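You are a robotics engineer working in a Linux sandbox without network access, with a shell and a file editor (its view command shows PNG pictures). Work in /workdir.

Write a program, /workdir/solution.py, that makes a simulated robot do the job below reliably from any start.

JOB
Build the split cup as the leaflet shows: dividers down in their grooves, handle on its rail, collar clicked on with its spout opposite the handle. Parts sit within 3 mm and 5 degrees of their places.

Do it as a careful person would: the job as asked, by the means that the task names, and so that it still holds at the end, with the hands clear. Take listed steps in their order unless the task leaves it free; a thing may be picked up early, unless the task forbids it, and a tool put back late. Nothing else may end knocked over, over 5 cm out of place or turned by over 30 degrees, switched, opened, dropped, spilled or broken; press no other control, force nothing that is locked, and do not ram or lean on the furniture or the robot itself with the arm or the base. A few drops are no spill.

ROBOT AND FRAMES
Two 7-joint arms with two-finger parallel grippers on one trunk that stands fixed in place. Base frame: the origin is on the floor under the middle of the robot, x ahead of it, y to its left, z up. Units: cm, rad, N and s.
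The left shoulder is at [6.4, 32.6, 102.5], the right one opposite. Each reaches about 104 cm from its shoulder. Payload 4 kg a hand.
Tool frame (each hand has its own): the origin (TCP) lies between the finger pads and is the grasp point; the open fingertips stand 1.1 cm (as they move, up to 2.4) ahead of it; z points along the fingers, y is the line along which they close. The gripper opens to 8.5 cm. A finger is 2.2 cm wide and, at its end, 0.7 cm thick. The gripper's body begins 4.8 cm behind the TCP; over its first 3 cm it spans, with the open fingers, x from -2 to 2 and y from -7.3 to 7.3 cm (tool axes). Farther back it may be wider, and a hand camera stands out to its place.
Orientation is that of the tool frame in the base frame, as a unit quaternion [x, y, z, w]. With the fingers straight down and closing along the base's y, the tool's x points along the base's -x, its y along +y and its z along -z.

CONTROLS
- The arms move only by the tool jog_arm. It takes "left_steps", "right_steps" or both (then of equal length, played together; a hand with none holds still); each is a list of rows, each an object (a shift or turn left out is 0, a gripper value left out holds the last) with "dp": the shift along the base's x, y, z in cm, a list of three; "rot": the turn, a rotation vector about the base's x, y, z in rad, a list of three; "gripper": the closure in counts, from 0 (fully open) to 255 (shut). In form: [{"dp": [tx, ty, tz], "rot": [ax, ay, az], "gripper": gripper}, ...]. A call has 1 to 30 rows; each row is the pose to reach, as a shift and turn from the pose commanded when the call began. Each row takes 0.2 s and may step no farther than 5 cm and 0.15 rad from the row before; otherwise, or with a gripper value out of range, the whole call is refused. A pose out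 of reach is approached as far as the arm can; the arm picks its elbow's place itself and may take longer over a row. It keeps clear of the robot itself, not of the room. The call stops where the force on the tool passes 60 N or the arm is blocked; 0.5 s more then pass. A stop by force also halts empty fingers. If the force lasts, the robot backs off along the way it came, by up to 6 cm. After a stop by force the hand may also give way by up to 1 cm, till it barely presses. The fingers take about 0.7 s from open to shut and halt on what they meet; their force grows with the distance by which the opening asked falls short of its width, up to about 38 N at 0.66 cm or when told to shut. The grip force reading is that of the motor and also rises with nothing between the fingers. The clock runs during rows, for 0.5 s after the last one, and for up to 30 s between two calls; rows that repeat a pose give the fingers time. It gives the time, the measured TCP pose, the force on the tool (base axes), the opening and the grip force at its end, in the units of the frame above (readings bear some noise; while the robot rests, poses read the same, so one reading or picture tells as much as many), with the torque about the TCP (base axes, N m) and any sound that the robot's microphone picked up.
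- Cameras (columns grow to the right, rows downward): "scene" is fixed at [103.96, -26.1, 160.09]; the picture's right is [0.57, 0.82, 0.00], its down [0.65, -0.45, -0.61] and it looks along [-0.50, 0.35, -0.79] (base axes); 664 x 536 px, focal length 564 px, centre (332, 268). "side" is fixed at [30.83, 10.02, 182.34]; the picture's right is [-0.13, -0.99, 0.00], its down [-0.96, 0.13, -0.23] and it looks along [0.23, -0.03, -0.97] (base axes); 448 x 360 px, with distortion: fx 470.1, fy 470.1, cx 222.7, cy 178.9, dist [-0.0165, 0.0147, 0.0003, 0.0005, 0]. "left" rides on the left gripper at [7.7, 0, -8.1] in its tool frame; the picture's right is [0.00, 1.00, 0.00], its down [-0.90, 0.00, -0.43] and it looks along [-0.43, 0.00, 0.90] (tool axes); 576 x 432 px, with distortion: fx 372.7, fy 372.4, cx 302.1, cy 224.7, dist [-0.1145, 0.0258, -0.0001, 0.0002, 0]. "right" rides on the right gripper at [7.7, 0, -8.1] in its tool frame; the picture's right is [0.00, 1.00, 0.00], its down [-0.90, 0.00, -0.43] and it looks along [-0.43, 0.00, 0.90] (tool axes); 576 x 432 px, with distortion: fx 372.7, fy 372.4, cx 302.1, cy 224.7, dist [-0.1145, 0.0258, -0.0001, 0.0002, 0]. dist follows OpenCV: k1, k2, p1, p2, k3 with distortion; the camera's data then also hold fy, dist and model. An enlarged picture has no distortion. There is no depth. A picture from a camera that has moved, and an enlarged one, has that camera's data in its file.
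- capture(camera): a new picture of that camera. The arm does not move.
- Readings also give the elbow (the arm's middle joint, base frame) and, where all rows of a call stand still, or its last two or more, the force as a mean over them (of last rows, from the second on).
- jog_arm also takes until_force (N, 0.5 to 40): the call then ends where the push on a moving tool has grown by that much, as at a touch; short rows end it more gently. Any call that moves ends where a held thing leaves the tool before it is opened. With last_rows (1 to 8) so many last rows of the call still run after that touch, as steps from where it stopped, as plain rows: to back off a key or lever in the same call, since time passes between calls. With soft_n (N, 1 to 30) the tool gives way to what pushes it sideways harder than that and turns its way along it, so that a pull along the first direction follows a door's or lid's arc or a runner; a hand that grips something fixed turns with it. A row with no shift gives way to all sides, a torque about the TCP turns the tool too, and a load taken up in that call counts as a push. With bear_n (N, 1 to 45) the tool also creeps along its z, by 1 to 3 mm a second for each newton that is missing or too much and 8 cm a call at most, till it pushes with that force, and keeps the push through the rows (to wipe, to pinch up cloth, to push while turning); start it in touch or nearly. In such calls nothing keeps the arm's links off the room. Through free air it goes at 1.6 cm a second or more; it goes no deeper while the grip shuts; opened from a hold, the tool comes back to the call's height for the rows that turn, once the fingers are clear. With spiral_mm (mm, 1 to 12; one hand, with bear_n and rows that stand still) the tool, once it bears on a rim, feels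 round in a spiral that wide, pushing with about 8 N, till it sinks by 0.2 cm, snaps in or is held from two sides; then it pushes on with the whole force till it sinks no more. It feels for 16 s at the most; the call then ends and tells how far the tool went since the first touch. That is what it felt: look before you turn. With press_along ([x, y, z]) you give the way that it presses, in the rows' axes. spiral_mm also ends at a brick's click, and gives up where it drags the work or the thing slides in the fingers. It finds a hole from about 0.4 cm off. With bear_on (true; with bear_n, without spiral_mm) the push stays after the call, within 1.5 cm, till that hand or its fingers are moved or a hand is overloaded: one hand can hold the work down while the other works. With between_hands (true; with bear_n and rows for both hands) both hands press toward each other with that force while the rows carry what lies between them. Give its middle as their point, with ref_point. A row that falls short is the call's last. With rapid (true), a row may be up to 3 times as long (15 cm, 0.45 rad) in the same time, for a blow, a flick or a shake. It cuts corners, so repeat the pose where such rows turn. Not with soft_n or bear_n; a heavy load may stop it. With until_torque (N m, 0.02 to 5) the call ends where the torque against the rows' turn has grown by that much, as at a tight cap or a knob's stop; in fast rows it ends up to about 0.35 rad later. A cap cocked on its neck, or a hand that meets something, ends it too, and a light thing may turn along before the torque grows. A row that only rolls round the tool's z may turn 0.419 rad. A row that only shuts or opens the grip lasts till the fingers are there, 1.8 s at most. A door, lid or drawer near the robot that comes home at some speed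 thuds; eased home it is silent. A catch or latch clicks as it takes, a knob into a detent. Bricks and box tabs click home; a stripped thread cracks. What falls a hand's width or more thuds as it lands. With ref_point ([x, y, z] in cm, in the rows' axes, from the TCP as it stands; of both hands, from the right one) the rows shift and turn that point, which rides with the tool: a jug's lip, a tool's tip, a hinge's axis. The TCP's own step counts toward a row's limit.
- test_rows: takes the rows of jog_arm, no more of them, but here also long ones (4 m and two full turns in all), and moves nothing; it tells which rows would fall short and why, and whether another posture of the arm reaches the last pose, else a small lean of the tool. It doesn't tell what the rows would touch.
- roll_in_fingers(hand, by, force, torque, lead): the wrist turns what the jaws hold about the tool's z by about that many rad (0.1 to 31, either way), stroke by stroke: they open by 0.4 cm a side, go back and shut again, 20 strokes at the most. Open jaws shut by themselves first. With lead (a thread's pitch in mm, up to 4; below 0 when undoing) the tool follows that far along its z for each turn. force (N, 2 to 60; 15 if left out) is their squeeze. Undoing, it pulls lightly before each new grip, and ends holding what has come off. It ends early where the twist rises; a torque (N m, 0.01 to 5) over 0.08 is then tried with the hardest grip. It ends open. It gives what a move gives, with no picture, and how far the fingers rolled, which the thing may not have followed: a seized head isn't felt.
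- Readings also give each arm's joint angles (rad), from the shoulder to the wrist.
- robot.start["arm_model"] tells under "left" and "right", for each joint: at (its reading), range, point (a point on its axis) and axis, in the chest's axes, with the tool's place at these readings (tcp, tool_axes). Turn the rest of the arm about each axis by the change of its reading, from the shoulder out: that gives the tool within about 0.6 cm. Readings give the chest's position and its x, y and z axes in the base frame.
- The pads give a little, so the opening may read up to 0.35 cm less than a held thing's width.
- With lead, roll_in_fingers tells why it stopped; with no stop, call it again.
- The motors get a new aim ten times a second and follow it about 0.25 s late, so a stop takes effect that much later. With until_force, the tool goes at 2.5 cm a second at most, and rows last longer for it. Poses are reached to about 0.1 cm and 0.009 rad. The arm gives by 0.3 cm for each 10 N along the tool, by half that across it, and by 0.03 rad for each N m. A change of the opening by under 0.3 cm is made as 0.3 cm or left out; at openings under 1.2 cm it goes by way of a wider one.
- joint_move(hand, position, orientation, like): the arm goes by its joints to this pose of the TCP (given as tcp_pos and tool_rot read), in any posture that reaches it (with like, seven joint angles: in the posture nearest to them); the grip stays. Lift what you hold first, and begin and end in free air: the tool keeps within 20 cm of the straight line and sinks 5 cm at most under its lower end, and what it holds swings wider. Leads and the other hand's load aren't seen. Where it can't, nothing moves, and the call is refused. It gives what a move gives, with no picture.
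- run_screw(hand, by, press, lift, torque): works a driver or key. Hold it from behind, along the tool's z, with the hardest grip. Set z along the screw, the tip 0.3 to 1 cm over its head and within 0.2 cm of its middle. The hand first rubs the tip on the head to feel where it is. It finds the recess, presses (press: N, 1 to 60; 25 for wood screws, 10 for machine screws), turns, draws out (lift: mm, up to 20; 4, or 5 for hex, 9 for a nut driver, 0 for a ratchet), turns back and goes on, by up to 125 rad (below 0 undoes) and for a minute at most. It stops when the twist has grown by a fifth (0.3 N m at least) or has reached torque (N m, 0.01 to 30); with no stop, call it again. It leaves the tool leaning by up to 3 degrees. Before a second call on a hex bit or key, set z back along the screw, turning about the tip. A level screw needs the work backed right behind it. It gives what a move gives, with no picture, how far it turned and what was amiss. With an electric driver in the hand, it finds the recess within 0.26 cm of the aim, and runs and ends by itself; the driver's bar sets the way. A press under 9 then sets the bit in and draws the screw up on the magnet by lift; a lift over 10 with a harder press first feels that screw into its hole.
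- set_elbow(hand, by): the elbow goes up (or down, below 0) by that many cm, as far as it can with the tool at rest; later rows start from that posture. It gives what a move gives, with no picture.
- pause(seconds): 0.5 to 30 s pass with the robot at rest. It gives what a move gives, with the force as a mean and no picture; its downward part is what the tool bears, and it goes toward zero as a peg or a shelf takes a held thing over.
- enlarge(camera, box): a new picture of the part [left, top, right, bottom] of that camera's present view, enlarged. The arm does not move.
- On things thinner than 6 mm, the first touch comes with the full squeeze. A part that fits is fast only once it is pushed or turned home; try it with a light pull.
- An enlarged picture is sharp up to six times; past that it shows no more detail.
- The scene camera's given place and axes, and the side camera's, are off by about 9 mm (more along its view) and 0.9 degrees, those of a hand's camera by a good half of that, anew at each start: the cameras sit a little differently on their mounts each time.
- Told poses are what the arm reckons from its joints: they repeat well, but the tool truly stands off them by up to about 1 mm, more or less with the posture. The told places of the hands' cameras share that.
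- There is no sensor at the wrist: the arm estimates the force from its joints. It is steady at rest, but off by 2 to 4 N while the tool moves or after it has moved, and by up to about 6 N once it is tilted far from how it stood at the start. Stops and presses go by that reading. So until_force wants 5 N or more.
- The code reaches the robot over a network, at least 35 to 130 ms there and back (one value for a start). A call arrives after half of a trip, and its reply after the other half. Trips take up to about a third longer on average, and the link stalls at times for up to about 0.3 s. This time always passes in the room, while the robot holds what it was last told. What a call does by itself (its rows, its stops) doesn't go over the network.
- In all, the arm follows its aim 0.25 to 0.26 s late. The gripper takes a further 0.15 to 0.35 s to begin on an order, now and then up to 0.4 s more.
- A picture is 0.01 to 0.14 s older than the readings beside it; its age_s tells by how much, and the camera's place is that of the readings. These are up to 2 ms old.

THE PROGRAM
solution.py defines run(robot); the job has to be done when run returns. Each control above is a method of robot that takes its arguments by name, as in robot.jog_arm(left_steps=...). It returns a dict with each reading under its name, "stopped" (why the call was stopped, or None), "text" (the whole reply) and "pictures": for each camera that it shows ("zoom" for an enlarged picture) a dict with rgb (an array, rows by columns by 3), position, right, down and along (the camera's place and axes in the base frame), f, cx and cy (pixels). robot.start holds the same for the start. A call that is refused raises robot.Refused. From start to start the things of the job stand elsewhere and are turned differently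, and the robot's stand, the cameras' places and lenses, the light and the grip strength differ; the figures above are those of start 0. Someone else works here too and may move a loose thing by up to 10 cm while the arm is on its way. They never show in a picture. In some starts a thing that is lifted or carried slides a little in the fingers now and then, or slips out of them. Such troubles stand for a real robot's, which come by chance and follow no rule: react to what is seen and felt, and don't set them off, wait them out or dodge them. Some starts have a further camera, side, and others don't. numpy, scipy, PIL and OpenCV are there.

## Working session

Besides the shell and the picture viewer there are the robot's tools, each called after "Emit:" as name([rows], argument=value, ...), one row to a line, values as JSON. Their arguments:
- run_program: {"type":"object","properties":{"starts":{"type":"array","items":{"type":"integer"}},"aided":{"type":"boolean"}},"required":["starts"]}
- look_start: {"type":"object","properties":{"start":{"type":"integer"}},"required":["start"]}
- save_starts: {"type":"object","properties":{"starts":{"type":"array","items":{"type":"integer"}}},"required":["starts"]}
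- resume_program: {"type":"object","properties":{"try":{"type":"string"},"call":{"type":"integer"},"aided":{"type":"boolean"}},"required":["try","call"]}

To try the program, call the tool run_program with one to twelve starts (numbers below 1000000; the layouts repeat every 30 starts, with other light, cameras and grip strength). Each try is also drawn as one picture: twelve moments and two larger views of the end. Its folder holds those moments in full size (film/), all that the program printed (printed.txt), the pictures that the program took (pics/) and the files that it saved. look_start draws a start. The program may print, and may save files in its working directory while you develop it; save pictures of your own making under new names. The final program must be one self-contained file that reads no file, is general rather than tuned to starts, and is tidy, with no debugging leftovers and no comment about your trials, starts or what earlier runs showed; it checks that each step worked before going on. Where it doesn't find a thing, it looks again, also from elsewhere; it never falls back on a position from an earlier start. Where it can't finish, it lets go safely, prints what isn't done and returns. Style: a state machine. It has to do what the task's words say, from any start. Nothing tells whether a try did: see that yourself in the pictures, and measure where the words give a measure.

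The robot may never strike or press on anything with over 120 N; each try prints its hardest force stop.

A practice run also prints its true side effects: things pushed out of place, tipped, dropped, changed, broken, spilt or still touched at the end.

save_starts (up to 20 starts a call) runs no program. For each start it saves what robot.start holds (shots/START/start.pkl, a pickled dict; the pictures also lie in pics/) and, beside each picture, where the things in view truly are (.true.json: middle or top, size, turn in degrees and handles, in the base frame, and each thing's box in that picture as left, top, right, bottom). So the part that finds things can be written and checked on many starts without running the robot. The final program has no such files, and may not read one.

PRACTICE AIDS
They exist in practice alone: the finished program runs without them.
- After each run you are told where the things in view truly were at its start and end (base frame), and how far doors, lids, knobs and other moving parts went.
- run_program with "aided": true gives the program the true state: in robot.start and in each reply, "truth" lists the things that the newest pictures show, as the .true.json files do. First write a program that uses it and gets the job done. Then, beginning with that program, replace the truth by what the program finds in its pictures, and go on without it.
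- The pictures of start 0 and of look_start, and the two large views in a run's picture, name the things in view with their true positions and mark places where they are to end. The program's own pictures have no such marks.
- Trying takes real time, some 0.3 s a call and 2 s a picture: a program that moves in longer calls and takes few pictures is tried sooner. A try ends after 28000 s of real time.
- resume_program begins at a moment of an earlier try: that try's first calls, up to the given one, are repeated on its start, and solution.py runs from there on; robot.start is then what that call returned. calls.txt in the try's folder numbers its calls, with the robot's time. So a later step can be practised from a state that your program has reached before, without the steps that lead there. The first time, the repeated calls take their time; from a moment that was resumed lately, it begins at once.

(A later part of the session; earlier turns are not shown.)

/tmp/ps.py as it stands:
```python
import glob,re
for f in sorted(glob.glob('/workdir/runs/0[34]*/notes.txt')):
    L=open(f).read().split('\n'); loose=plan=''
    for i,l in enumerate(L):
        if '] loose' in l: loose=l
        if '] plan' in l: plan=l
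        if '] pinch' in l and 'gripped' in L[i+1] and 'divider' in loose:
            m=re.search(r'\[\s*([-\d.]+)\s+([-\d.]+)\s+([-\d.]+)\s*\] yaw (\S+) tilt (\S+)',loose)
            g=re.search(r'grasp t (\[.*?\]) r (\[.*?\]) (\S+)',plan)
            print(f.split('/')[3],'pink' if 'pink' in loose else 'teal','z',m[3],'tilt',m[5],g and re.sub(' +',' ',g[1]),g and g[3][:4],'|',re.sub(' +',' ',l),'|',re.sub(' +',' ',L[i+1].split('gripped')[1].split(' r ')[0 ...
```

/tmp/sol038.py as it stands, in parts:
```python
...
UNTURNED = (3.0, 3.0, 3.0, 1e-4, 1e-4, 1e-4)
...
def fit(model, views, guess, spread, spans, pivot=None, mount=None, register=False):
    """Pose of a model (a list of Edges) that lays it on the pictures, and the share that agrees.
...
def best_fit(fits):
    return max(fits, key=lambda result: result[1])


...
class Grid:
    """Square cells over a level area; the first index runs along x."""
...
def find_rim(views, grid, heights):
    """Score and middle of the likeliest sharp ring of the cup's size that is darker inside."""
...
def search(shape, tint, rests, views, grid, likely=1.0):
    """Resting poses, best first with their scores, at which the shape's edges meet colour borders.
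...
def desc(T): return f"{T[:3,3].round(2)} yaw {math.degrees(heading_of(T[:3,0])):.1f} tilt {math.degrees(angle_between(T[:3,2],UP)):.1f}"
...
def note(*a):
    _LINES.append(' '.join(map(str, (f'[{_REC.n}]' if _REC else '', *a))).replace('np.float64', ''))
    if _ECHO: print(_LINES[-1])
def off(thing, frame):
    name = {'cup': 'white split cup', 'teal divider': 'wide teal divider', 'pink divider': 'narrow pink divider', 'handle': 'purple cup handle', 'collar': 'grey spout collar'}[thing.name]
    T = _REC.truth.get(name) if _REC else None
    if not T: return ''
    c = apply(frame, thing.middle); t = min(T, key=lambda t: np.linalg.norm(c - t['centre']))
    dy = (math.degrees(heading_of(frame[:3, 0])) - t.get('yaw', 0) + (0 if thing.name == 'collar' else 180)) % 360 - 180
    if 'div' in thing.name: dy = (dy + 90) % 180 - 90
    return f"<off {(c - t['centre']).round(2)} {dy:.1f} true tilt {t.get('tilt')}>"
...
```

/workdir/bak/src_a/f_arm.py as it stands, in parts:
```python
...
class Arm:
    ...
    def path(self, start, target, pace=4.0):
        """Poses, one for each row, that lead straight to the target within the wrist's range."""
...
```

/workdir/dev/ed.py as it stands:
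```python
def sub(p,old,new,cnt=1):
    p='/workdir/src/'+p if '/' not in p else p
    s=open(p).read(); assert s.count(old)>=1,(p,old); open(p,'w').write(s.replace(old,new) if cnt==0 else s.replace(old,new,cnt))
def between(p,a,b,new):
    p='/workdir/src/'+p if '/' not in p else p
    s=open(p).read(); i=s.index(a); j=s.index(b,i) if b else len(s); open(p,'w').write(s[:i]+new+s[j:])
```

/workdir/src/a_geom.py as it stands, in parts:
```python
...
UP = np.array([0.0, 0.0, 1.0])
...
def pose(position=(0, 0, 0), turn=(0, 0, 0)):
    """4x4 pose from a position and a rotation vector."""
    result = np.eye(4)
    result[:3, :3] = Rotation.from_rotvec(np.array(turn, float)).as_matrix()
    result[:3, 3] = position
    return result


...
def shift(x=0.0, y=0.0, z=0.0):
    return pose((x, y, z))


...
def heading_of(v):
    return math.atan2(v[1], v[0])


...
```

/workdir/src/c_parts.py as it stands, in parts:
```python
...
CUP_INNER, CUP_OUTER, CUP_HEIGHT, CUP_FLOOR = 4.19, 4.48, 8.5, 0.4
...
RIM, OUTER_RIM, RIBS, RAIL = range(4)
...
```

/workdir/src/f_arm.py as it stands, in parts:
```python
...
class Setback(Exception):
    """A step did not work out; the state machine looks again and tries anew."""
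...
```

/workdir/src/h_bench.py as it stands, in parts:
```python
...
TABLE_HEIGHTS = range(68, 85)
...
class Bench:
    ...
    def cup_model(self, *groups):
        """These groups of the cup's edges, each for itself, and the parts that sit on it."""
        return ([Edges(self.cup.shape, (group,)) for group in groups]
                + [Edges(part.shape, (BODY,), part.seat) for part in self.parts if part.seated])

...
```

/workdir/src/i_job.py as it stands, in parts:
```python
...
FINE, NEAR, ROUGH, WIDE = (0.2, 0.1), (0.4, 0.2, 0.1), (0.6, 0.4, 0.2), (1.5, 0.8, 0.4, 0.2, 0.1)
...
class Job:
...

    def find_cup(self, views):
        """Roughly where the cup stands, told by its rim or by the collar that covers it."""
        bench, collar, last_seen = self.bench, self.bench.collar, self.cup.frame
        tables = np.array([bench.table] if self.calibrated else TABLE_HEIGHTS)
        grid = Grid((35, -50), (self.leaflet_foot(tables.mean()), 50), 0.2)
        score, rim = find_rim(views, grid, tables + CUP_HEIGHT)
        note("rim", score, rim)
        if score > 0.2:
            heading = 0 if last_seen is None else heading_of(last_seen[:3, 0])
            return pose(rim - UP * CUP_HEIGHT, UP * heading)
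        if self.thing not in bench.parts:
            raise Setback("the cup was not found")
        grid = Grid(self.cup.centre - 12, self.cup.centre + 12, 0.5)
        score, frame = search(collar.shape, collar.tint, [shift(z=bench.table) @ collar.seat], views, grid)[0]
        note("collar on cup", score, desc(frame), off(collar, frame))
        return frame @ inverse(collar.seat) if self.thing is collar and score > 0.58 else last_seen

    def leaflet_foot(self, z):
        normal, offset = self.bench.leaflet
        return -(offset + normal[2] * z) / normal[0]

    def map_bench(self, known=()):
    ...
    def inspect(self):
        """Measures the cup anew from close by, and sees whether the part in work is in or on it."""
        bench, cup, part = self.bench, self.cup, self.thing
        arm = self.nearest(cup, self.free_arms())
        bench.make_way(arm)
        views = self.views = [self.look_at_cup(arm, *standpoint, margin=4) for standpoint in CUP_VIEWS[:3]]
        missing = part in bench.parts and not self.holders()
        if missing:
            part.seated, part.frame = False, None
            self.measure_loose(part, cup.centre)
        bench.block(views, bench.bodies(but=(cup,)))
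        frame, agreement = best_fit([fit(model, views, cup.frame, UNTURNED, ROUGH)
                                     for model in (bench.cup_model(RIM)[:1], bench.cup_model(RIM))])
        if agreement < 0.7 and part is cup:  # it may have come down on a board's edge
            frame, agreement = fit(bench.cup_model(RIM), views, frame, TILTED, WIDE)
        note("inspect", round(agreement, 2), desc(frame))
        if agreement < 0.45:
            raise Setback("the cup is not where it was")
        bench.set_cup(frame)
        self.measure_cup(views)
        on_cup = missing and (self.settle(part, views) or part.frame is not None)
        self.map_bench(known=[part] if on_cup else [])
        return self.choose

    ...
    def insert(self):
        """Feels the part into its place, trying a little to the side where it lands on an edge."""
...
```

```bash
cd /workdir && cat src/a_geom.py src/b_shape.py src/c_parts.py
```

```text
"""Builds the split cup: two teal dividers, two pink ones, the handle, and last the collar.

Things are measured by fitting edge models to the pictures of the hands' cameras. One hand sets
each part in while the other hand's camera watches; both hands press the collar until it clicks.
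After any setback, such as a thing that was moved or has slipped, the bench is surveyed anew.
The state machine is the class Job. Lengths are in cm, angles in rad and forces in N.
"""

import contextlib
import itertools
import math
from dataclasses import dataclass
from typing import NamedTuple

import cv2
import numpy as np
from scipy import ndimage
from scipy.spatial import ConvexHull
from scipy.spatial.distance import cdist
from scipy.spatial.transform import Rotation

# ---------------------------------------------------------------- poses

rad = math.radians
UP = np.array([0.0, 0.0, 1.0])


def unit(v):
    return v / max(np.linalg.norm(v), 1e-12)


def wrap(angle):
    return (angle + math.pi) % (2 * math.pi) - math.pi


def rotvec(matrix):
    return Rotation.from_matrix(matrix[:3, :3]).as_rotvec()


def pose(position=(0, 0, 0), turn=(0, 0, 0)):
    """4x4 pose from a position and a rotation vector."""
    result = np.eye(4)
    result[:3, :3] = Rotation.from_rotvec(np.array(turn, float)).as_matrix()
    result[:3, 3] = position
    return result


def spin(x=0.0, y=0.0, z=0.0):
    return pose(turn=(x, y, z))


def shift(x=0.0, y=0.0, z=0.0):
    return pose((x, y, z))


def inverse(frame):
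    return np.linalg.inv(frame)


def apply(frame, points):
    return np.asarray(points, float) @ frame[:3, :3].T + frame[:3, 3]


def apart(a, b):
    """Distance and angle between two poses."""
    return np.linalg.norm(a[:3, 3] - b[:3, 3]), np.linalg.norm(rotvec(inverse(a) @ b))


def heading_of(v):
    return math.atan2(v[1], v[0])


def toward(angle):
    return np.array([math.cos(angle), math.sin(angle), 0.0])


def angle_between(a, b):
    return math.atan2(np.linalg.norm(np.cross(a, b)), np.dot(a, b))


def swing(a, b):
    """Rotation vector of the shortest turn from direction a to direction b."""
    return unit(np.cross(a, b)) * angle_between(a, b)


def straight(start, target, pace, turns=0):
    """Poses, one for each row, that lead to the target, with so many whole twists on top."""
    lean = swing(start[:3, 2], target[:3, 2])
    twist = rotvec(inverse(pose(turn=lean) @ start) @ target)[2] + 2 * math.pi * turns
    travel = target[:3, 3] - start[:3, 3]
    turning = math.hypot(twist, np.linalg.norm(lean))
    count = max(1, math.ceil(max(np.linalg.norm(travel) / pace, turning / 0.13)))
    return [pose(start[:3, 3] + travel * s, lean * s) @ pose(turn=rotvec(start)) @ spin(z=twist * s)
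            for s in np.arange(1, count + 1) / count]


def tool_down(position, heading, pitch=0.0):
    """Fingers down, the camera facing `heading`; pitch swings the fingers that way."""
    return pose(position, (0, 0, heading)) @ spin(y=math.pi - pitch)


# ---------------------------------------------------------------- shapes

class Shape:
    """A thing as convex solids, which hide what lies behind them, and sampled edges."""

    def __init__(self, channel=(0.33, 0.34, 0.33), outline_only=False):
        self.channel = np.array(channel, np.float32)
        self.outline_only = outline_only
        self.solids = []
        self.planes = np.zeros((0, 8, 4))
        self.points = np.zeros((0, 3))
        self.tangents = np.zeros((0, 3))
        self.dark_sides = np.zeros((0, 3))
        self.radii = np.zeros(0)
        self.groups = np.zeros(0, int)

    def solid(self, corners):
        corners = np.array(corners, float)
        planes = np.unique(ConvexHull(corners).equations.round(6), axis=0)
        self.solids.append(corners)
        self.planes = np.concatenate([self.planes, np.resize(planes, (1, 8, 4))])

    def box(self, xs, ys, zs):
        self.solid(list(itertools.product(xs, ys, zs)))

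    def tube(self, radii, zs, start=0.0, end=2 * math.pi, pieces=24):
        for a, b in itertools.pairwise(np.linspace(start, end, pieces + 1)):
            self.solid([toward(t) * r + UP * z for t in (a, b) for r in radii for z in zs])

    def samples(self, points, tangents, dark_sides, radius, group):
        self.points = np.vstack([self.points, points])
        self.tangents = np.vstack([self.tangents, np.broadcast_to(tangents, points.shape)])
        self.dark_sides = np.vstack([self.dark_sides, np.broadcast_to(dark_sides, points.shape)])
        self.radii = np.r_[self.radii, np.full(len(points), radius)]
        self.groups = np.r_[self.groups, np.full(len(points), group)]

    def line(self, a, b, count, radius=0.0, group=0, dark_side=(0, 0, 0)):
        """A straight edge; `radius` is that of its rounding, about the line from a to b."""
        a, b = np.array(a, float), np.array(b, float)
        share = (np.arange(count)[:, None] + 1) / (count + 1)
        self.samples(a + (b - a) * share, unit(b - a), dark_side, radius, group)

    def arc(self, r, z, count, start=0.0, end=2 * math.pi, group=0, dark_side=0):
        """A round edge; dark_side is 1 where it is darker outside, -1 inside, 0 either."""
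        t = start + (end - start) * (np.arange(count) + 0.5) / count
        radial = np.c_[np.cos(t), np.sin(t), np.zeros(count)]
        self.samples(radial * r + UP * z, np.cross(UP, radial), radial * dark_side, 0.0, group)

    def prism(self, outline, along, counts, radius=0.0):
        """The edges of a closed outline swept by the vector `along`."""
        outline = np.array(outline, float)
        for a, b, count in zip(outline, np.roll(outline, -1, 0), counts):
            self.line(a, b, count, radius)
            self.line(a + along, b + along, count, radius)
            self.line(a, a + along, round(np.linalg.norm(along) * 2.5), radius)

    def crossed(self, eye, points, until):
        """Whether each ray from eye to its point, up to that share of its length, meets a solid."""
        normals, offsets = self.planes[..., :3].reshape(-1, 3), self.planes[..., 3].ravel()
        start = normals @ eye + offsets
        rate = (points - eye) @ normals.T
        rate[np.abs(rate) < 1e-9] = 1e-9
        cut = -start / rate
        grid = (len(points), len(self.planes), 8)
        enter = np.where(rate < 0, cut, 0.0).reshape(grid).max(2)
        leave = np.where(rate > 0, cut, np.inf).reshape(grid).min(2)
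        return (enter < np.minimum(leave, np.reshape(until, (-1, 1)))).any(1)

    def distance(self, points):
        """Distance of each point from the nearest solid (a lower bound; negative inside)."""
        normals, offsets = self.planes[..., :3].reshape(-1, 3), self.planes[..., 3].ravel()
        by_faces = (points @ normals.T + offsets).reshape(len(points), -1, 8).max(2)
        low, high = np.array([(solid.min(0), solid.max(0)) for solid in self.solids]).swapaxes(0, 1)
        by_box = np.linalg.norm(points[:, None] - np.clip(points[:, None], low, high), axis=2)
        return np.where(by_box > 0, np.maximum(by_faces, by_box), by_faces).min(1)

    def corners(self):
        return np.concatenate(self.solids)


# The cup's origin is the middle of its foot; its x points at the rail.
CUP_INNER, CUP_OUTER, CUP_HEIGHT, CUP_FLOOR = 4.19, 4.48, 8.5, 0.4
CUP_DARK = 3.0  # below this height, nothing inside the cup can be made out
GROOVES = {"teal": 0.9, "pink": 2.6}
RAIL_X, RAIL_FOOT, RAIL_TOP = 5.05, 1.43, 6.55
RIM, OUTER_RIM, RIBS, RAIL = range(4)
DIVIDER_HEIGHT, DIVIDER_SHOULDER, DIVIDER_HALF, TAB_HALF = 10.6, 7.9, 0.11, 1.3
DIVIDER_WIDTHS = {"teal": 8.0, "pink": 6.2}
HANDLE_HEIGHT = 5.0
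COLLAR_INNER, COLLAR_OUTER, COLLAR_SKIRT, COLLAR_HEIGHT = 4.1, 4.42, 1.2, 2.6
BODY, SPOUT = range(2)
HAND_CAMERA = (8.2, 0, -9.2)  # the middle of its body, in the tool frame
CHANNELS = {"teal": (-1, 0, 1), "pink": (1, -2, 1), "purple": (0, -1, 1)}


def cup_shape():
    shape = Shape()
    shape.tube((CUP_INNER, CUP_OUTER), (0, CUP_HEIGHT))
    shape.tube((0, CUP_OUTER), (0, CUP_DARK), pieces=8)
    shape.arc(CUP_INNER, CUP_HEIGHT, 90, group=RIM, dark_side=-1)
    shape.arc(CUP_OUTER, CUP_HEIGHT, 60, group=OUTER_RIM, dark_side=1)
    for mirror in itertools.product((1, -1), (1, -1), (1,)):
        m = np.array(mirror)
        for (groove, end), side in itertools.product(zip(GROOVES.values(), (3.49, 2.59)), (1, -1)):
            near, far = groove + side * 0.145, groove + side * 0.355
            wall = math.sqrt(CUP_INNER ** 2 - far ** 2)
            section = ((near, CUP_FLOOR), (far, CUP_FLOOR), (near, 7.7), (far, 8.27))
            shape.solid([m * (x, y, z) for x in (end, wall) for y, z in section])
            for y, z in section[2:]:
                shape.line(m * (end, y, CUP_DARK), m * (end, y, z), 6, group=RIBS)
                shape.line(m * (end, y, z), m * (wall, y, z), 2, group=RIBS)
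    shape.box((4.9, 5.2), (-0.7, 0.7), (RAIL_FOOT, 6.3))
    shape.box((4.4, 4.9), (-0.25, 0.25), (RAIL_FOOT, 6.3))
    shape.box((4.4, 5.62), (-1.04, 1.04), (0.93, RAIL_FOOT))
    for side in (-1, 1):
        for x in (4.9, 5.2):
            shape.line((x, 0.7 * side, RAIL_FOOT), (x, 0.7 * side, 6.3), 16, group=RAIL)
        shape.line((4.5, 1.04 * side, RAIL_FOOT), (5.62, 1.04 * side, RAIL_FOOT), 4, group=RAIL)
    shape.line((5.62, -1.04, 0.93), (5.62, 1.04, 0.93), 7, group=RAIL)
    return shape


def divider_shape(colour):
    """Origin at the middle of the lower edge, x along the width."""
    shape = Shape(CHANNELS[colour], outline_only=True)
    w, t, tab = DIVIDER_WIDTHS[colour] / 2, DIVIDER_HALF, TAB_HALF
    low, top = DIVIDER_SHOULDER, DIVIDER_HEIGHT
    shape.box((-w, w), (-t, t), (0, low))
    shape.box((-tab, tab), (-t, t), (low, top))
    for y in (-t, t):
        for k in (1, -1):
            shape.line((k * w, y, 0.3), (k * w, y, low), 18)
            shape.line((k * w, y, low), (k * tab, y, low), 7)
            shape.line((k * tab, y, low), (k * tab, y, top - 0.3), 6)
        shape.line((0.2 - w, y, 0), (w - 0.2, y, 0), 14)
        shape.line((0.3 - tab, y, top), (tab - 0.3, y, top), 6)
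    return shape


def handle_shape():
    """Origin at the lower end of the slot, x toward the loop."""
    shape = Shape(CHANNELS["purple"], outline_only=True)
    height, rounding = (0, HANDLE_HEIGHT), 0.12
    for k in (1, -1):
        shape.box((-0.45, 0.2), (0.74 * k, 1.04 * k), height)
        shape.box((-0.45, -0.2), (0.33 * k, 0.74 * k), height)
    shape.box((0.2, 0.52), (-1.04, 1.04), height)
    half = [(-0.2, 0.33), (-0.45, 0.33), (-0.45, 1.04), (0.52, 1.04)]
    outline = [(x, y, 0) for x, y in half] + [(x, -y, 0) for x, y in half[::-1]]
    shape.prism(outline, UP * HANDLE_HEIGHT, (0, 3, 4, 8, 4, 3, 0, 0))
    loop = ((0.52, 0.18), (3.66, 0.18), (3.66, 4.82), (0.52, 4.82),
            (0.52, 4.38), (3.0, 4.38), (3.0, 0.62), (0.52, 0.62))
    for xs, zs in (((0.52, 3.66), (0.18, 0.62)), ((0.52, 3.66), (4.38, 4.82)),
                   ((3.0, 3.66), (0.18, 4.82))):
        shape.box(xs, (-0.675, 0.675), zs)
    shape.prism([(x, -0.675, z) for x, z in loop], np.array([0, 1.35, 0]),
                (10, 14, 10, 0, 6, 8, 6, 0), rounding)
    return shape


def collar_shape():
    """Origin in the middle of the skirt's lower end, x toward the spout."""
    shape = Shape((1, 0, 0))
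    inner, outer, skirt, flange, top = COLLAR_INNER, COLLAR_OUTER, COLLAR_SKIRT, 1.53, COLLAR_HEIGHT
    gap, tip, lip = (0.62, 2 * math.pi - 0.62), 6.79, 1.92
    shape.tube((4.58, 4.85), (0.04, skirt))
    shape.tube((inner, 4.83), (skirt, flange))
    shape.tube((inner, outer), (flange, top), *gap, 20)
    shape.solid([(inner, y, z) for y in (-2.2, 2.2) for z in (skirt, flange)]
                + [(tip, y, z) for y in (-0.74, 0.74) for z in (lip, lip + 0.2)])
    for k in (1, -1):
        shape.solid([(4, k * y, z) for y in (1.92, 2.67) for z in (skirt, top)]
                    + [(tip, k * y, z) for y in (0.43, 0.74) for z in (lip, top)])
        shape.line((4, k * 2.67, top), (tip, k * 0.74, top), 14, group=SPOUT)
        shape.line((4, k * 1.92, top), (tip, k * 0.43, top), 8, group=SPOUT)
        shape.line((4, k * 2.67, skirt), (tip, k * 0.74, lip), 8, group=SPOUT)
    shape.line((tip, -0.74, lip), (tip, 0.74, lip), 5, group=SPOUT)
    shape.arc(inner, top, 60, *gap)
    shape.arc(outer, top, 60, *gap)
    shape.arc(4.83, flange, 40, *gap)
    shape.arc(inner, skirt, 50)
    shape.arc(4.85, 0.04, 60, dark_side=-1)
    shape.arc(4.58, 0.04, 60, dark_side=1)
    return shape


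def fingertip(gap):
    """How far the fingertips stand ahead of the TCP at this opening."""
    return 2.4 - 1.3 * (gap / 8.52) ** 2


def hand_shape(gap):
    """The hand in its tool frame, a little oversize, as it hides things from a camera."""
    shape, tip, half = Shape(), fingertip(gap), gap / 2
    for k in (1, -1):
        shape.box((-1.25, 1.25), (k * max(half - 0.08, 0), k * (half + 1.4)), (tip - 4, tip + 0.15))
        shape.solid([(x, k * y, z) for x in (-1.9, 1.9) for y, z in (
            (half + 0.3, tip - 1.7), (half + 1.8, tip - 1.7), (half + 0.3, -7), (7.5, -5))])
    shape.box((-4.0, 4.0), (-4.5, 4.5), (-30, -7))
    return shape


def hand_spheres(gap):
    """The hand, its camera and the wrist as rows of x, y, z and radius in the tool frame."""
    tip, half = fingertip(gap), gap / 2
    spheres = [(x, k * (half + 0.37), tip - back, 0.42) for k in (1, -1)
               for x in (-0.75, 0, 0.75) for back in (0.4, 1.1, 1.8, 2.5)]
    for k in (1, -1):
        spheres += [(x, k * (half + 0.95), tip - back, 0.35)
                    for x in (-0.4, 0.4) for back in (0.65, 1.3, 2.0, 2.7)]
        spheres += [(0, k * (half + 1.2), tip - 4.2, 1.3), (0, k * (half + 2.2), tip - 5.2, 1.5),
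                    (0, k * (half / 2 + 3.2), -4.5, 1.8)]
    spheres += [(0, y, -6.8, 2.0) for y in (-5.3, -2.6, 0, 2.6, 5.3)]
    spheres += [(0, 0, z, 4.7) for z in (-12, -17, -22, -27, -31)]
    spheres += [(*HAND_CAMERA, 3.1), (5.5, 0, -12, 2.0), (6, 0, -18, 4.5)]
    return np.array(spheres)
```

```bash
cd /workdir && ls runs | tail -30; cat dev/brief.sh; cat dev/replay.py; cat dev/mkresume.py; cat dev/build.sh; cat dev/dbg.py; ls /tmp/inject_div.py /tmp/ps.py
```

```text
040_start64
040_start66
040_start67
041_start100
041_start101
041_start102
042_start101
042_start21
042_start29
042_start48
042_start5
042_start55
042_start57
042_start64
042_start67
042_start70
042_start72
042_start76
043_start1
043_start101
043_start12
043_start13
043_start14
043_start2
043_start3
043_start4
043_start6
043_start7
043_start8
043_start9
#!/bin/bash
grep -v "coarse\|^\[[0-9]*\] view\|STATE \(survey\|choose\|carry\|recover\|locate\|pick\|inspect\)\|table \|rim \|lifted\|^\[[0-9]*\] $\|\] mount\|   press\|\] cup " /workdir/runs/$1/notes.txt | python3 -c "
import sys,re
for l in sys.stdin:
    l=re.sub(r'\[(\(\d[^\]]*\))\]',lambda m:'max %s of %d'%(max(re.findall(r'[\d.]+',m[1])),m[1].count('(')),l)
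    print(re.sub(' +',' ',l.rstrip())[:${2:-170}])"
"""Replays a recorded try against the present sources (as long as the calls stay the same)."""
import os,pickle,glob,sys,numpy as np
from PIL import Image
class Refused(Exception): pass
class End(BaseException): pass
class Replay:
    replay=True; Refused=Refused
    def __init__(s,run,stop=None):
        run=sorted(glob.glob(f'/workdir/runs/{run}*'),key=len)[0]
        s.start,s.log=pickle.load(open(run+'/rec.pkl','rb')); s.i=0; s.stop=stop
        n=sum(len(r['pictures']) for _,_,r in s.log if isinstance(r,dict))
        s.files=sorted(glob.glob(run+'/pics/*.png'),key=lambda f:int(f.split('/')[-1].split('_')[0]))[-n:] if n else []; k=0
        for _,_,r in s.log:
            if isinstance(r,dict):
                for p in r['pictures'].values(): p['file']=s.files[k]; k+=1
    def picture(s,n):
        p=list(s.log[n-1][2]['pictures'].values())[0]; return {**p,'rgb':np.array(Image.open(p['file']).convert('RGB'))}
    def readings(s,n):
        return next((r for _,_,r in s.log[:n][::-1] if isinstance(r,dict) and 't' in r),s.start)
    def __getattr__(s,name):
        def f(**kw):
            if s.i>=len(s.log) or s.i==s.stop: raise End('end')
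            if s.log[s.i][0]!=name and os.environ.get('LOOSE'):
                if name=='jog_arm': return {**s.readings(s.i),'pictures':{}}
                if name=='test_rows': return {'text':'every row is in reach','pictures':{}}
                j=s.i
                while j<len(s.log)-1 and s.log[j][0]!=name: j+=1
                if j-s.i<=2: s.i=j
            n,k,r=s.log[s.i]; s.i+=1
            if n!=name: raise End(f'diverged at call {s.i}: {name} for {n}')
            if isinstance(r,str): raise Refused(r)
            return {**r,'pictures':{c:s.picture(s.i) for c in r['pictures']}}
        return f
def load(*extra):
    G={}
    for f in sorted(glob.glob(os.environ.get('SRC','/workdir/src')+'/[a-z]_*.py'))+list(extra)+['/workdir/dev/tail.py']: exec(compile(open(f).read(),f,'exec'),G)
    return G
if __name__=='__main__':
    G=load(*sys.argv[3:])
    try: G['run'](Replay(sys.argv[1],int(sys.argv[2]) if len(sys.argv)>2 else None))
    except End as e: print(e)
"""python3 dev/mkresume.py RUN[:CALL]...: writes dev/resume.py, a shim that goes on from the first drop of these tries."""
import sys,re,pickle
table={}
for a in sys.argv[1:]:
    run,_,call=a.partition(':')
    t=open(f'/workdir/runs/{run}/notes.txt').read()
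    n=int(call or re.search(r'slipped out[^\n]*\n\[(\d+)\] STATE recover',t)[1])
    seated=len([m for m in re.finditer(r'\[(\d+)\] check (?:teal|pink|handle)[a-z ]*([\d.]+)',t) if int(m[1])<=n and float(m[2])>0.5])
    s,log=pickle.load(open(f'/workdir/runs/{run}/rec.pkl','rb'))
    r=next(r for _,_,r in log[:n][::-1] if isinstance(r,dict) and 't' in r)
    slots=[([float(x) for x in m[1].split()],float(m[2])) for m in re.finditer(r'coarse \w+ divider \S+ \[(.*?)\] yaw (\S+)',t[:t.index('STATE locate')])][-4:]
    table[tuple(list(r['left_tcp_pos'])+list(r['right_tcp_pos']))]=(seated,slots,{m[1]:([float(x) for x in m[2].split()],[float(x) for x in m[3].split()]) for m in re.finditer(r'mount (\w+) t \[(.*?)\] r \[(.*?)\]',t)},[([float(x) for x in m[2].split()],float(m[3])) for m in re.finditer(r'\[(\d+)\] mount .*?r \[.*?\] \S+ \[(.*?)\] yaw (\S+)',t) if int(m[1])<=n][-1])
    print(run,'call',n,'seated',seated, [l[:90] for l in open(f'/workdir/runs/{run}/calls.txt') if re.match(rf'\s*{n}\b',l)])
open('/workdir/dev/resume.py','w').write(f'''

# dev only: begin from a resumed try, and stop when the part in work is seated
_TABLE = {table!r}
_job_init, _choose = Job.__init__, Job.choose
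def _init(self, robot):
    here = list(robot.start['left_tcp_pos']) + list(robot.start['right_tcp_pos'])
    n, slots, mounts, cup = _TABLE[min(_TABLE, key=lambda k: math.dist(k, here))]; self._n = n
    pics = {{h: robot.capture(camera=h)['pictures'][h] for h in ('left', 'right')}}
    robot.start = {{**robot.start, 'pictures': pics,
                   'arm_model': {{h: {{'point': [None, [5.6, 33.36 * k, 0.0]]}} for h, k in (('left', 1), ('right', -1))}}}}
    _job_init(self, robot)
    for d in self.bench.parts[:n]: d.seated = True
    for arm in self.bench.arms:
        arm.mount.error = pose(mounts[arm.name][0], np.radians(mounts[arm.name][1])); self.calibrated.append(arm)
    self.bench.set_cup(pose(cup[0], UP * rad(cup[1]))); self.cup.seat = self.cup.frame; self.bench.table = cup[0][2]
    self.bench.grid = Grid((45, -60), (80, 60), 0.5)
    self.thing = self.bench.parts[n]
    self.patience = 5
    self.bench.slots = [pose(p, UP * rad(y)) for p, y in slots]
    for arm in self.bench.arms:
        if arm.aim[2, 3] < 104: arm.follow(straight(arm.aim, arm.within_reach(shift(z=104 - arm.aim[2, 3]) @ arm.aim), 2))
def choose(self):
    b = self.bench
    return self.finish if b.parts[self._n].seated and self._n < 5 else _choose(self)
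Job.__init__, Job.choose = _init, choose
''')
#!/bin/bash
# dev/build.sh [extra files]: development build with recorder
cd /workdir; cat src/[a-z]_*.py "$@" dev/tail.py > solution.py; python3 -m py_compile solution.py && rm -rf __pycache__
"""python3 dev/dbg.py RUN CALL: replays up to CALL, and hooks fit() to keep its arguments."""
import sys; sys.path.insert(0,'/workdir/dev')
from replay import *
from show import show
import cv2,io,contextlib,copy
def hook(run,stop=None,quiet=True):
    G=load(); fits=[]; f0=G['fit']
    def fit(shape,views,guess,*a,**k):
        pre=[(v.told.copy(),v.mount.error.copy()) for v in views]
        r=f0(shape,views,guess,*a,**k)
        fits.append(dict(n=G['_REC'].n,shape=shape,views=list(views),guess=guess,a=a,k=k,frame=r[0],ag=r[1],pre=pre,post=[v.camera.copy() for v in views])); return r
    G['fit']=fit; R=Replay(run,stop); J=G['Job']; i0=J.__init__
    def init(s,robot): i0(s,robot); G['job']=s
    J.__init__=init
    buf=io.StringIO()
    try:
        with contextlib.redirect_stdout(buf) if quiet else contextlib.nullcontext(): G['run'](R)
    except End as e: print(e)
    G['fit']=f0; G['out']=buf.getvalue()
    return G,fits
def overlay(G,view,shape,frames,cam=None,groups=None):
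    im=view.rgb.astype(np.uint8).copy(); told=view.told
    if cam is not None: view.told=cam@np.linalg.inv(view.mount.error)
    for frame,col in zip(frames,((0,255,0),(255,0,0),(0,0,255))):
      for e in shape:
        p,n,i=G['visible_edges'](e,frame,view)
        for q in view.project(G['apply'](frame,p)): cv2.circle(im,(int(round(q[0]*16)),int(round(q[1]*16))),20,col,-1,cv2.LINE_AA,4)
    view.told=told
    return im
def draw(G,fits,cols=3,scale=1.0):
    ims=[];lab=[]
    for f in fits:
        for v,c in zip(f['views'],f['post']): ims.append(overlay(G,v,f['shape'],[f['frame']],c)); lab.append(f"{f['n']} {f['ag']:.2f}")
    show(ims,cols=cols,scale=scale,labels=lab)
if __name__=='__main__':
    ns=[int(x) for x in sys.argv[2].split(',')]
    G,fits=hook(sys.argv[1],max(ns))
    draw(G,[[f for f in fits if f['n']==n][-1] for n in ns],cols=int(sys.argv[3]) if len(sys.argv)>3 else 3,scale=float(sys.argv[4]) if len(sys.argv)>4 else 1.0)
/tmp/inject_div.py
/tmp/ps.py
```

```bash
cd /workdir && cat dev/inject.py; cat /tmp/inject_div.py | head -50; cat dev/forceslide.py; cat dev/tidy.py; cat dev/ed.py; cat dev/tail.py
```

```text
# dev only: the hand is opened once in the middle of a carry, to practise finding a dropped part
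_go = Arm.go
_drop = {}
def _go_drop(self, poses):
    if not _drop:
        seed = int(abs(self.link.robot.start['left_tcp_pos'][0] * 100 + self.link.robot.start['right_tcp_pos'][1] * 1000))
        r = np.random.default_rng(seed)
        _drop.update(name=r.choice(['teal divider', 'teal divider', 'pink divider', 'pink divider', 'handle', 'collar']), rows=int(r.integers(3, 32)), done=False)
        note('INJECT', dict(_drop))
    if self.load and self.load.name == _drop['name'] and not _drop['done']:
        if _drop['rows'] < len(poses):
            _drop['done'] = True
            k = _drop['rows']
            rows = self.rows(poses[:k + 3])
            for row in rows[f'{self.name}_steps'][max(0, k - 1):]:
                row['gripper'] = int(np.interp(self.gap + 0.6, (0, 0.56, 1.85, 5.24, OPEN), (255, 240, 200, 100, 0)))
            self.link.call('jog_arm', **rows)
            self.aim = self.frame
            note('INJECTED at', desc(self.frame @ self.in_hand))
            self.grip(SHUT)
            self.check_load("")
            return self.move(poses[-1], 2.0)
        _drop['rows'] -= len(poses)
    return _go(self, poses)
Arm.go = _go_drop


# dev only: the hand is opened once in the middle of a carry, to practise finding a dropped part
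_go = Arm.go
_drop = {}
def _go_drop(self, poses):
    if not _drop:
        seed = int(abs(self.link.robot.start['left_tcp_pos'][0] * 100 + self.link.robot.start['right_tcp_pos'][1] * 1000))
        r = np.random.default_rng(seed)
        _drop.update(name=r.choice(['teal divider', 'pink divider']), rows=int(r.integers(8, 24)), done=False)
        note('INJECT', dict(_drop))
    if self.load and self.load.name == _drop['name'] and not _drop['done']:
        if _drop['rows'] < len(poses):
            _drop['done'] = True
            k = _drop['rows']
            rows = self.rows(poses[:k + 3])
            for row in rows[f'{self.name}_steps'][max(0, k - 1):]:
                row['gripper'] = int(np.interp(self.gap + 0.6, (0, 0.56, 1.85, 5.24, OPEN), (255, 240, 200, 100, 0)))
            self.link.call('jog_arm', **rows)
            self.aim = self.frame
            note('INJECTED at', desc(self.frame @ self.in_hand))
            self.grip(SHUT)
            self.check_load("")
            return self.move(poses[-1], 2.0)
        _drop['rows'] -= len(poses)
    return _go(self, poses)
Arm.go = _go_drop


# dev only: a divider that lies flat is slid once, needed or not
_plan_part = Job.plan_part
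_slid = []
def _plan_slide(self, part):
    if not _slid and part.touches and abs(part.frame[2, 1]) > 0.95:
        can = self.bench.can_slide
        self.bench.can_slide = lambda t, f: math.dist(apply(f, t.middle), t.centre) > 2.5 and apart(f, t.frame)[1] > 0.4 and can(t, f)
        plan = self.plan_sliding(part)
        self.bench.can_slide = can
        note('FORCED slide', bool(plan))
        if plan:
            _slid.append(1)
            return plan
    return _plan_part(self, part)
Job.plan_part = _plan_slide
"""python3 dev/tidy.py: writes the final solution.py from src without the note lines."""
import glob,re,ast
text=''.join(open(f).read() for f in sorted(glob.glob('/workdir/src/[a-z]_*.py')))
lines=[l for l in text.split('\n') if not re.match(r'\s*note\(',l)]
text='\n'.join(lines)
text=re.sub(r'\n+(# -{20,})',r'\n\n\n\1',text).rstrip('\n')+'\n'
assert 'note(' not in text
tree=ast.parse(text)
for f in ast.walk(tree):
    if isinstance(f,ast.FunctionDef):
        st={n.id for n in ast.walk(f) if isinstance(n,ast.Name) and isinstance(n.ctx,ast.Store)}|{a.arg for a in f.args.args}
        ld={n.id for n in ast.walk(f) if isinstance(n,ast.Name) and isinstance(n.ctx,ast.Load)}
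        if st-ld-{'_','self'}: print('unused in',f.name,st-ld-{'_','self'})
names=re.findall(r'\w+',text)
for n in tree.body:
    for m in ([n]+[b for b in n.body if isinstance(b,ast.FunctionDef)] if isinstance(n,ast.ClassDef) else [n]):
        ids=[m.name] if hasattr(m,'name') else [x.id for x in ast.walk(m) if isinstance(x,ast.Name) and isinstance(x.ctx,ast.Store)] if isinstance(m,ast.Assign) else [a.asname or a.name for a in getattr(m,'names',[])]
        for i in ids:
            if names.count(i)<2 and not i.startswith('__'): print('unused',i)
for i,l in enumerate(text.split('\n')):
    if len(l)>110: print('long',i+1,len(l),l.strip()[:70])
open('/workdir/solution.py','w').write(text); print(len(text.split('\n')),'lines')
def sub(p,old,new,cnt=1):
    p='/workdir/src/'+p if '/' not in p else p
    s=open(p).read(); assert s.count(old)>=1,(p,old); open(p,'w').write(s.replace(old,new) if cnt==0 else s.replace(old,new,cnt))
def between(p,a,b,new):
    p='/workdir/src/'+p if '/' not in p else p
    s=open(p).read(); i=s.index(a); j=s.index(b,i) if b else len(s); open(p,'w').write(s[:i]+new+s[j:])


# ======================= development only =======================
import pickle as _pickle, time as _time, traceback as _tb
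np.set_printoptions(suppress=True, precision=2, linewidth=170)
def desc(T): return f"{T[:3,3].round(2)} yaw {math.degrees(heading_of(T[:3,0])):.1f} tilt {math.degrees(angle_between(T[:3,2],UP)):.1f}"
def mdesc(T): return f"t {T[:3,3].round(2)} r {np.degrees(rotvec(T)).round(2)}"
class _Rec:
    def __init__(s, robot):
        s.r = robot; s.Refused = robot.Refused; s.start = robot.start; s.log = []; s.n = 0; s.truth = {}; s.pics = 0
        s.see(robot.start)
    def see(s, r):
        for t in r.get('truth') or []:
            s.truth.setdefault(t['name'], [])
        for n in {t['name'] for t in r.get('truth') or []}: s.truth[n] = [t for t in r['truth'] if t['name'] == n]
    def __getattr__(s, name):
        def f(**kw):
            s.n += 1
            try: r = getattr(s.r, name)(**kw)
            except s.r.Refused as e:
                s.log.append((name, kw, str(e))); raise
            s.see(r)
            s.log.append((name, kw, {**r, 'pictures': {k: {a: b for a, b in v.items() if a != 'rgb'} for k, v in r.get('pictures', {}).items()}}))
            odd = [l for l in r['text'].split('\n') if not l.startswith(('left_', 'right_', 'chest', 't:', 'taken')) and 'joints allow' not in l and 'times; it has' not in l and 'every row is in' not in l and 'changed by as much as was asked' not in l]
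            if odd: note('   !', name, [o[:150] for o in odd])
            return r
        return f
_REC = None
_LINES = []
_ECHO = False
_print = print
def print(*a):
    if not _ECHO: _LINES.append('>> ' + ' '.join(map(str, a)))
    _print(*a)
def note(*a):
    _LINES.append(' '.join(map(str, (f'[{_REC.n}]' if _REC else '', *a))).replace('np.float64', ''))
    if _ECHO: print(_LINES[-1])
def off(thing, frame):
    name = {'cup': 'white split cup', 'teal divider': 'wide teal divider', 'pink divider': 'narrow pink divider', 'handle': 'purple cup handle', 'collar': 'grey spout collar'}[thing.name]
    T = _REC.truth.get(name) if _REC else None
    if not T: return ''
    c = apply(frame, thing.middle); t = min(T, key=lambda t: np.linalg.norm(c - t['centre']))
    dy = (math.degrees(heading_of(frame[:3, 0])) - t.get('yaw', 0) + (0 if thing.name == 'collar' else 180)) % 360 - 180
    if 'div' in thing.name: dy = (dy + 90) % 180 - 90
    return f"<off {(c - t['centre']).round(2)} {dy:.1f} true tilt {t.get('tilt')}>"
_run = run
def run(robot):
    global _REC, _ECHO
    _ECHO = type(robot).__name__ == 'Replay'
    _REC = _Rec(robot); t = _time.process_time()
    try: _run(_REC)
    finally:
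        print('cpu', round(_time.process_time() - t))
        if not _ECHO:
            _pickle.dump((robot.start, _REC.log), open('rec.pkl', 'wb')); open('notes.txt', 'w').write('\n'.join(_LINES) + '\n')
```

```bash
cd /workdir && cp /tmp/inject_div.py dev/inject_div.py; cp /tmp/ps.py dev/ps.py; dev/brief.sh 043_start12 | awk -F'[][]' '$2>395' | head -90; grep -n "rim \|collar on cup" runs/043_start12/notes.txt | head
```

```text
[397] held 0.96 moved t [ 0.03 0. -0.02] r [-0.11 -0.04 -0.08] to seat t [ 0.01 -0.09 5.59] r [-0.29 -0.1 -0.04] <off [0.01 0.16 0.07] -0.6 true tilt 179> max 0.96 of 3
[398] STATE insert handle t 595.2
[400] lower 3.82 (0, 0) t [ 0.01 -0.06 3.74] r [-0.29 -0.1 -0.04] [ 2.7 -0.4 -0.5] [0.22 0.43 0.2 ]
[401] lower -0.3 (0, 0) t [-0.02 -0.02 -0.02] r [-0.17 0.09 -0.04] [-0.6 -0.3 3.4] [0.24 0.02 0.15]
[403] STATE check handle t 604.5
[405] check handle 0.92 t [ 0.02 0.04 -0.08] r [-0. 0. -0.05] <off [0.1 0.15 0.02] -0.8 true tilt 179>
[406] route None
[407] route None
[409] route None
[412] route None
[414] loose collar max 0.89 of 2 [ 68.86 -28.76 76.91] yaw -3.1 tilt 0.1 <off [-0.07 -0.01 0.03] -0.1 true tilt 0>
[414] STATE approach collar t 615.4
[414] plan right 0.69 grasp t [-4.4 0. 2.99] r [-127.28 127.28 0. ] 0.9 goal [65.17 -0.03 83.91] yaw 62.2 tilt 0.0 align
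[416] route None
[419] before grasp 0.87 t [0.01 0.03 0.05] r [-0.04 -0.04 -0.03] <off [-0.06 0.02 0.08] -0.2 true tilt 0>
[422] gripped 0.85 31.5 [ 1.8 -0.8 0.6] t [0.01 0.09 0.08] r [-0.03 -0.3 -0.24]
[423] STATE align collar t 640.8
[424] route [[10.1, -28.5, 9.2], [14.3, -28.5, 9.2], [15.2, -8.7, 9.2], [15.2, -8.7, 17.6], [8.8, -3.9, 17.6], [8.8, -3.9, 14.6]]
[431] route None
[435] held 0.85 moved t [ 0.02 -0.03 0.19] r [-0.05 -1.32 -0.49] to seat t [ 0.06 -0.02 4.38] r [-0.28 -1.37 -0.69] <off [ 0.03 -0.01 0.09] -0.4 true tilt 1> max 0.85 of 
[439] held 0.89 moved t [-0.06 0.02 0.02] r [ 0.17 0.12 -0.18] to seat t [-0.02 0.04 1.71] r [ 0.15 0.11 -0.16] <off [-0.06 -0.01 0.1 ] -0.6 true tilt 0> max 0.89 of 3
[440] STATE insert collar t 667.1
[442] lower 0.45 (0, 0) t [0.01 0.01 0.55] r [-0.15 -0.08 0.1 ] [ 1.6 -0.1 1.8] [0.18 0.27 0.22]
[444] STATE check collar t 673.1
[446] check collar 0.89 t [0. 0. 0.01] r [-0. -0. -3.14] <off [-0.03 0.05 0.13] 0.5 true tilt 0>
[447] route None
[448] route None
[452] route None
[455] route None
[459] route None
[462] route None
[465] route None
[466] route None
[469] route None
[472] route None
[476] route None
[479] route None
[483] route None
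[486] route None
[488] loose collar max 0.86 of 2 [65.01 0.11 83.39] yaw 59.8 tilt 0.3 <off [-0.1 0.04 0.01] 0.8 true tilt 0>
[488] inspect 0.25 [65.79 -0.25 75.37] yaw -117.4 tilt 0.0
[489] route None
[492] route None
[495] route None
[498] route None
[501] route None
[502] route None
[505] route None
[508] route None
[511] route None
[514] route None
[517] route None
[520] route None
[522] loose collar max 0.86 of 2 [65.04 0.13 83.48] yaw 59.7 tilt 0.2 <off [-0.06 0.07 0.1 ] 0.7 true tilt 0>
[522] inspect 0.31 [65.97 -0.26 75.47] yaw -117.4 tilt 0.0
[523] route None
[526] route None
[529] route None
[533] route None
[536] route None
[537] route None
[540] route None
[543] route None
[546] route None
[549] route None
[552] route None
[555] route None
[557] loose collar max 0.85 of 2 [65.05 0.14 83.49] yaw 59.8 tilt 0.2 <off [-0.06 0.08 0.11] 0.8 true tilt 0>
[557] inspect 0.28 [65.86 -0.14 75.34] yaw -117.4 tilt 0.0
[558] route None
[561] route None
[564] route None
[567] route None
[570] route None
[571] route None
[574] route None
[577] route None
[580] route None
[583] route None
[586] route None
[589] route None
[591] loose collar max 0.86 of 2 [65.05 0.14 83.49] yaw 59.7 tilt 0.2 <off [-0.06 0.08 0.11] 0.7 true tilt 0>
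[591] inspect 0.32 [65.89 -0.18 75.43] yaw -117.4 tilt 0.0
[592] route None
[595] route None
[598] route None
[601] route None
[604] route None
[605] route None
[608] route None
14:[28] rim 0.3585582971572876 [69.4 -1.8 84.5]
158:[211] rim 0.4199303388595581 [65.    0.   84.47]
334:[478] rim 0.2714381814002991 [66.   -0.2  84.47]
356:[513] rim 0.29969555139541626 [66.2  -0.2  84.47]
378:[548] rim 0.2743878662586212 [66.   -0.2  84.47]
400:[582] rim 0.2879009544849396 [66.   -0.2  84.47]
422:[617] rim 0.28741076588630676 [66.2  -0.4  84.47]
444:[651] rim 0.2720421254634857 [66.    0.2  84.47]
466:[686] rim 0.27097412943840027 [66.   -0.2  84.47]
488:[720] rim 0.2876661419868469 [66.2  -0.4  84.47]
```

```bash
cd /workdir && cat > /tmp/e1.py <<'E'
import sys; sys.path.insert(0,'/workdir/dev')
from ed import *
between('i_job.py','    def find_cup(self, views):','    def leaflet_foot','''    def find_cup(self, views):
        """Roughly where the cup stands, told by the collar that covers it or by its rim."""
        bench, collar, last_seen = self.bench, self.bench.collar, self.cup.frame
        turn = UP * (0 if last_seen is None else heading_of(last_seen[:3, 0]))
        if self.thing is collar:
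            rest, grid = shift(z=bench.table) @ collar.seat, Grid(self.cup.centre - 12, self.cup.centre + 12, 0.5)
            score, frame = search(collar.shape, collar.tint, [rest], views, grid)[0]
            note("collar on cup", score, desc(frame), off(collar, frame))
            if score > 0.58:
                return pose((*frame[:2, 3], bench.table), turn)
        tables = np.array([bench.table] if self.calibrated else TABLE_HEIGHTS)
        grid = Grid((35, -50), (self.leaflet_foot(tables.mean()), 50), 0.2)
        score, rim = find_rim(views, grid, tables + CUP_HEIGHT)
        note("rim", score, rim)
        if score > 0.2:
            return pose(rim - UP * CUP_HEIGHT, turn)
        if self.thing not in bench.parts:
            raise Setback("the cup was not found")
        return last_seen

''')
sub('i_job.py','''        frame, agreement = best_fit([fit(model, views, cup.frame, UNTURNED, ROUGH)
                                     for model in (bench.cup_model(RIM)[:1], bench.cup_model(RIM))])
''','''        frame, agreement = best_fit([fit(model, views, shift(*aside) @ cup.frame, UNTURNED, ROUGH)
                                     for model in (bench.cup_model(RIM)[:1], bench.cup_model(RIM))
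                                     for aside in ((0, 0), (0.9, 0), (-0.9, 0), (0, 0.9), (0, -0.9))])
''')
E
python3 /tmp/e1.py; time LOOSE=1 python3 dev/replay.py 043_start12 492 dev/inject_div.py dev/forceslide.py 2>&1 | tail -32 | cut -c1-200
```

```text
[497] STATE recover collar t 719.0
[498] route None
[499] 
setback in recover: the right arm did not get to [ 36. -46. 108.]
[499] STATE recover collar t 719.0
[500] route None
[501] 
setback in recover: the right arm did not get to [ 36. -46. 108.]
[501] STATE recover collar t 719.0
[502] route None
[503] 
setback in recover: the right arm did not get to [ 36. -46. 108.]
[503] STATE recover collar t 719.0
[504] route None
[505] 
setback in recover: the right arm did not get to [ 36. -46. 108.]
[505] STATE recover collar t 719.0
[506] route None
[507] 
setback in recover: the right arm did not get to [ 36. -46. 108.]
[507] STATE recover collar t 719.0
[508] route None
[509] 
setback in recover: the right arm did not get to [ 36. -46. 108.]
[509] STATE recover collar t 719.0
[510] route None
[511] 
setback in recover: the right arm did not get to [ 36. -46. 108.]
[512] route None
[514] route None
not done: collar not in place, collar not clicked on
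cpu 100
real	1m24.987s
user	1m40.624s
sys	0m0.376s
```

```bash
cd /workdir && LOOSE=1 python3 dev/replay.py 043_start12 490 dev/inject_div.py dev/forceslide.py > /tmp/r.txt 2>&1; grep -n "check collar" /tmp/r.txt; sed -n "$(grep -n 'check collar' /tmp/r.txt | head -1 | cut -d: -f1),+40p" /tmp/r.txt | grep -v "route None" | cut -c1-200
```

```text
316:[444] STATE check collar t 673.1
318:[446] check collar 0.89 t [0.   0.   0.01] r [-0.   -0.   -3.14] <off [-0.03  0.05  0.13] 0.5 true tilt 0>
[444] STATE check collar t 673.1
[446] cup 0.62 t [-0.13 -0.13  0.23] r [-0.   -0.    0.09] <off [0.01 0.   0.25] -0.4 true tilt 0>
[446] check collar 0.89 t [0.   0.   0.01] r [-0.   -0.   -3.14] <off [-0.03  0.05  0.13] 0.5 true tilt 0>
[446] 
setback in check: the collar is not seen in its place
[446] STATE recover collar t 673.1
[453] STATE survey collar t 688.5
[478] collar on cup 0.7353243827819824 [65.31  0.1  83.27] yaw 60.0 tilt 0.0 <off [ 0.2   0.04 -0.11] 1.0 true tilt 0>
[478] coarse collar 0.44 [69.96  0.16 76.53] yaw 60.0 tilt 0.0 <off [ 4.84  0.1  -6.85] 1.0 true tilt 0>
[478] table 75.9709568893389 edge 53.94386824122019 foot 78.14386824122019
[478] STATE inspect collar t 714.1
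[481] 
setback in inspect: the right arm did not get to [ 51.  -0. 101.]
[481] STATE recover collar t 719.0
[483] 
setback in recover: the right arm did not get to [ 36. -46. 108.]
[483] STATE recover collar t 719.0
[485] 
setback in recover: the right arm did not get to [ 36. -46. 108.]
[485] STATE recover collar t 719.0
[487] 
setback in recover: the right arm did not get to [ 36. -46. 108.]
[487] STATE recover collar t 719.0
[489] 
setback in recover: the right arm did not get to [ 36. -46. 108.]
```

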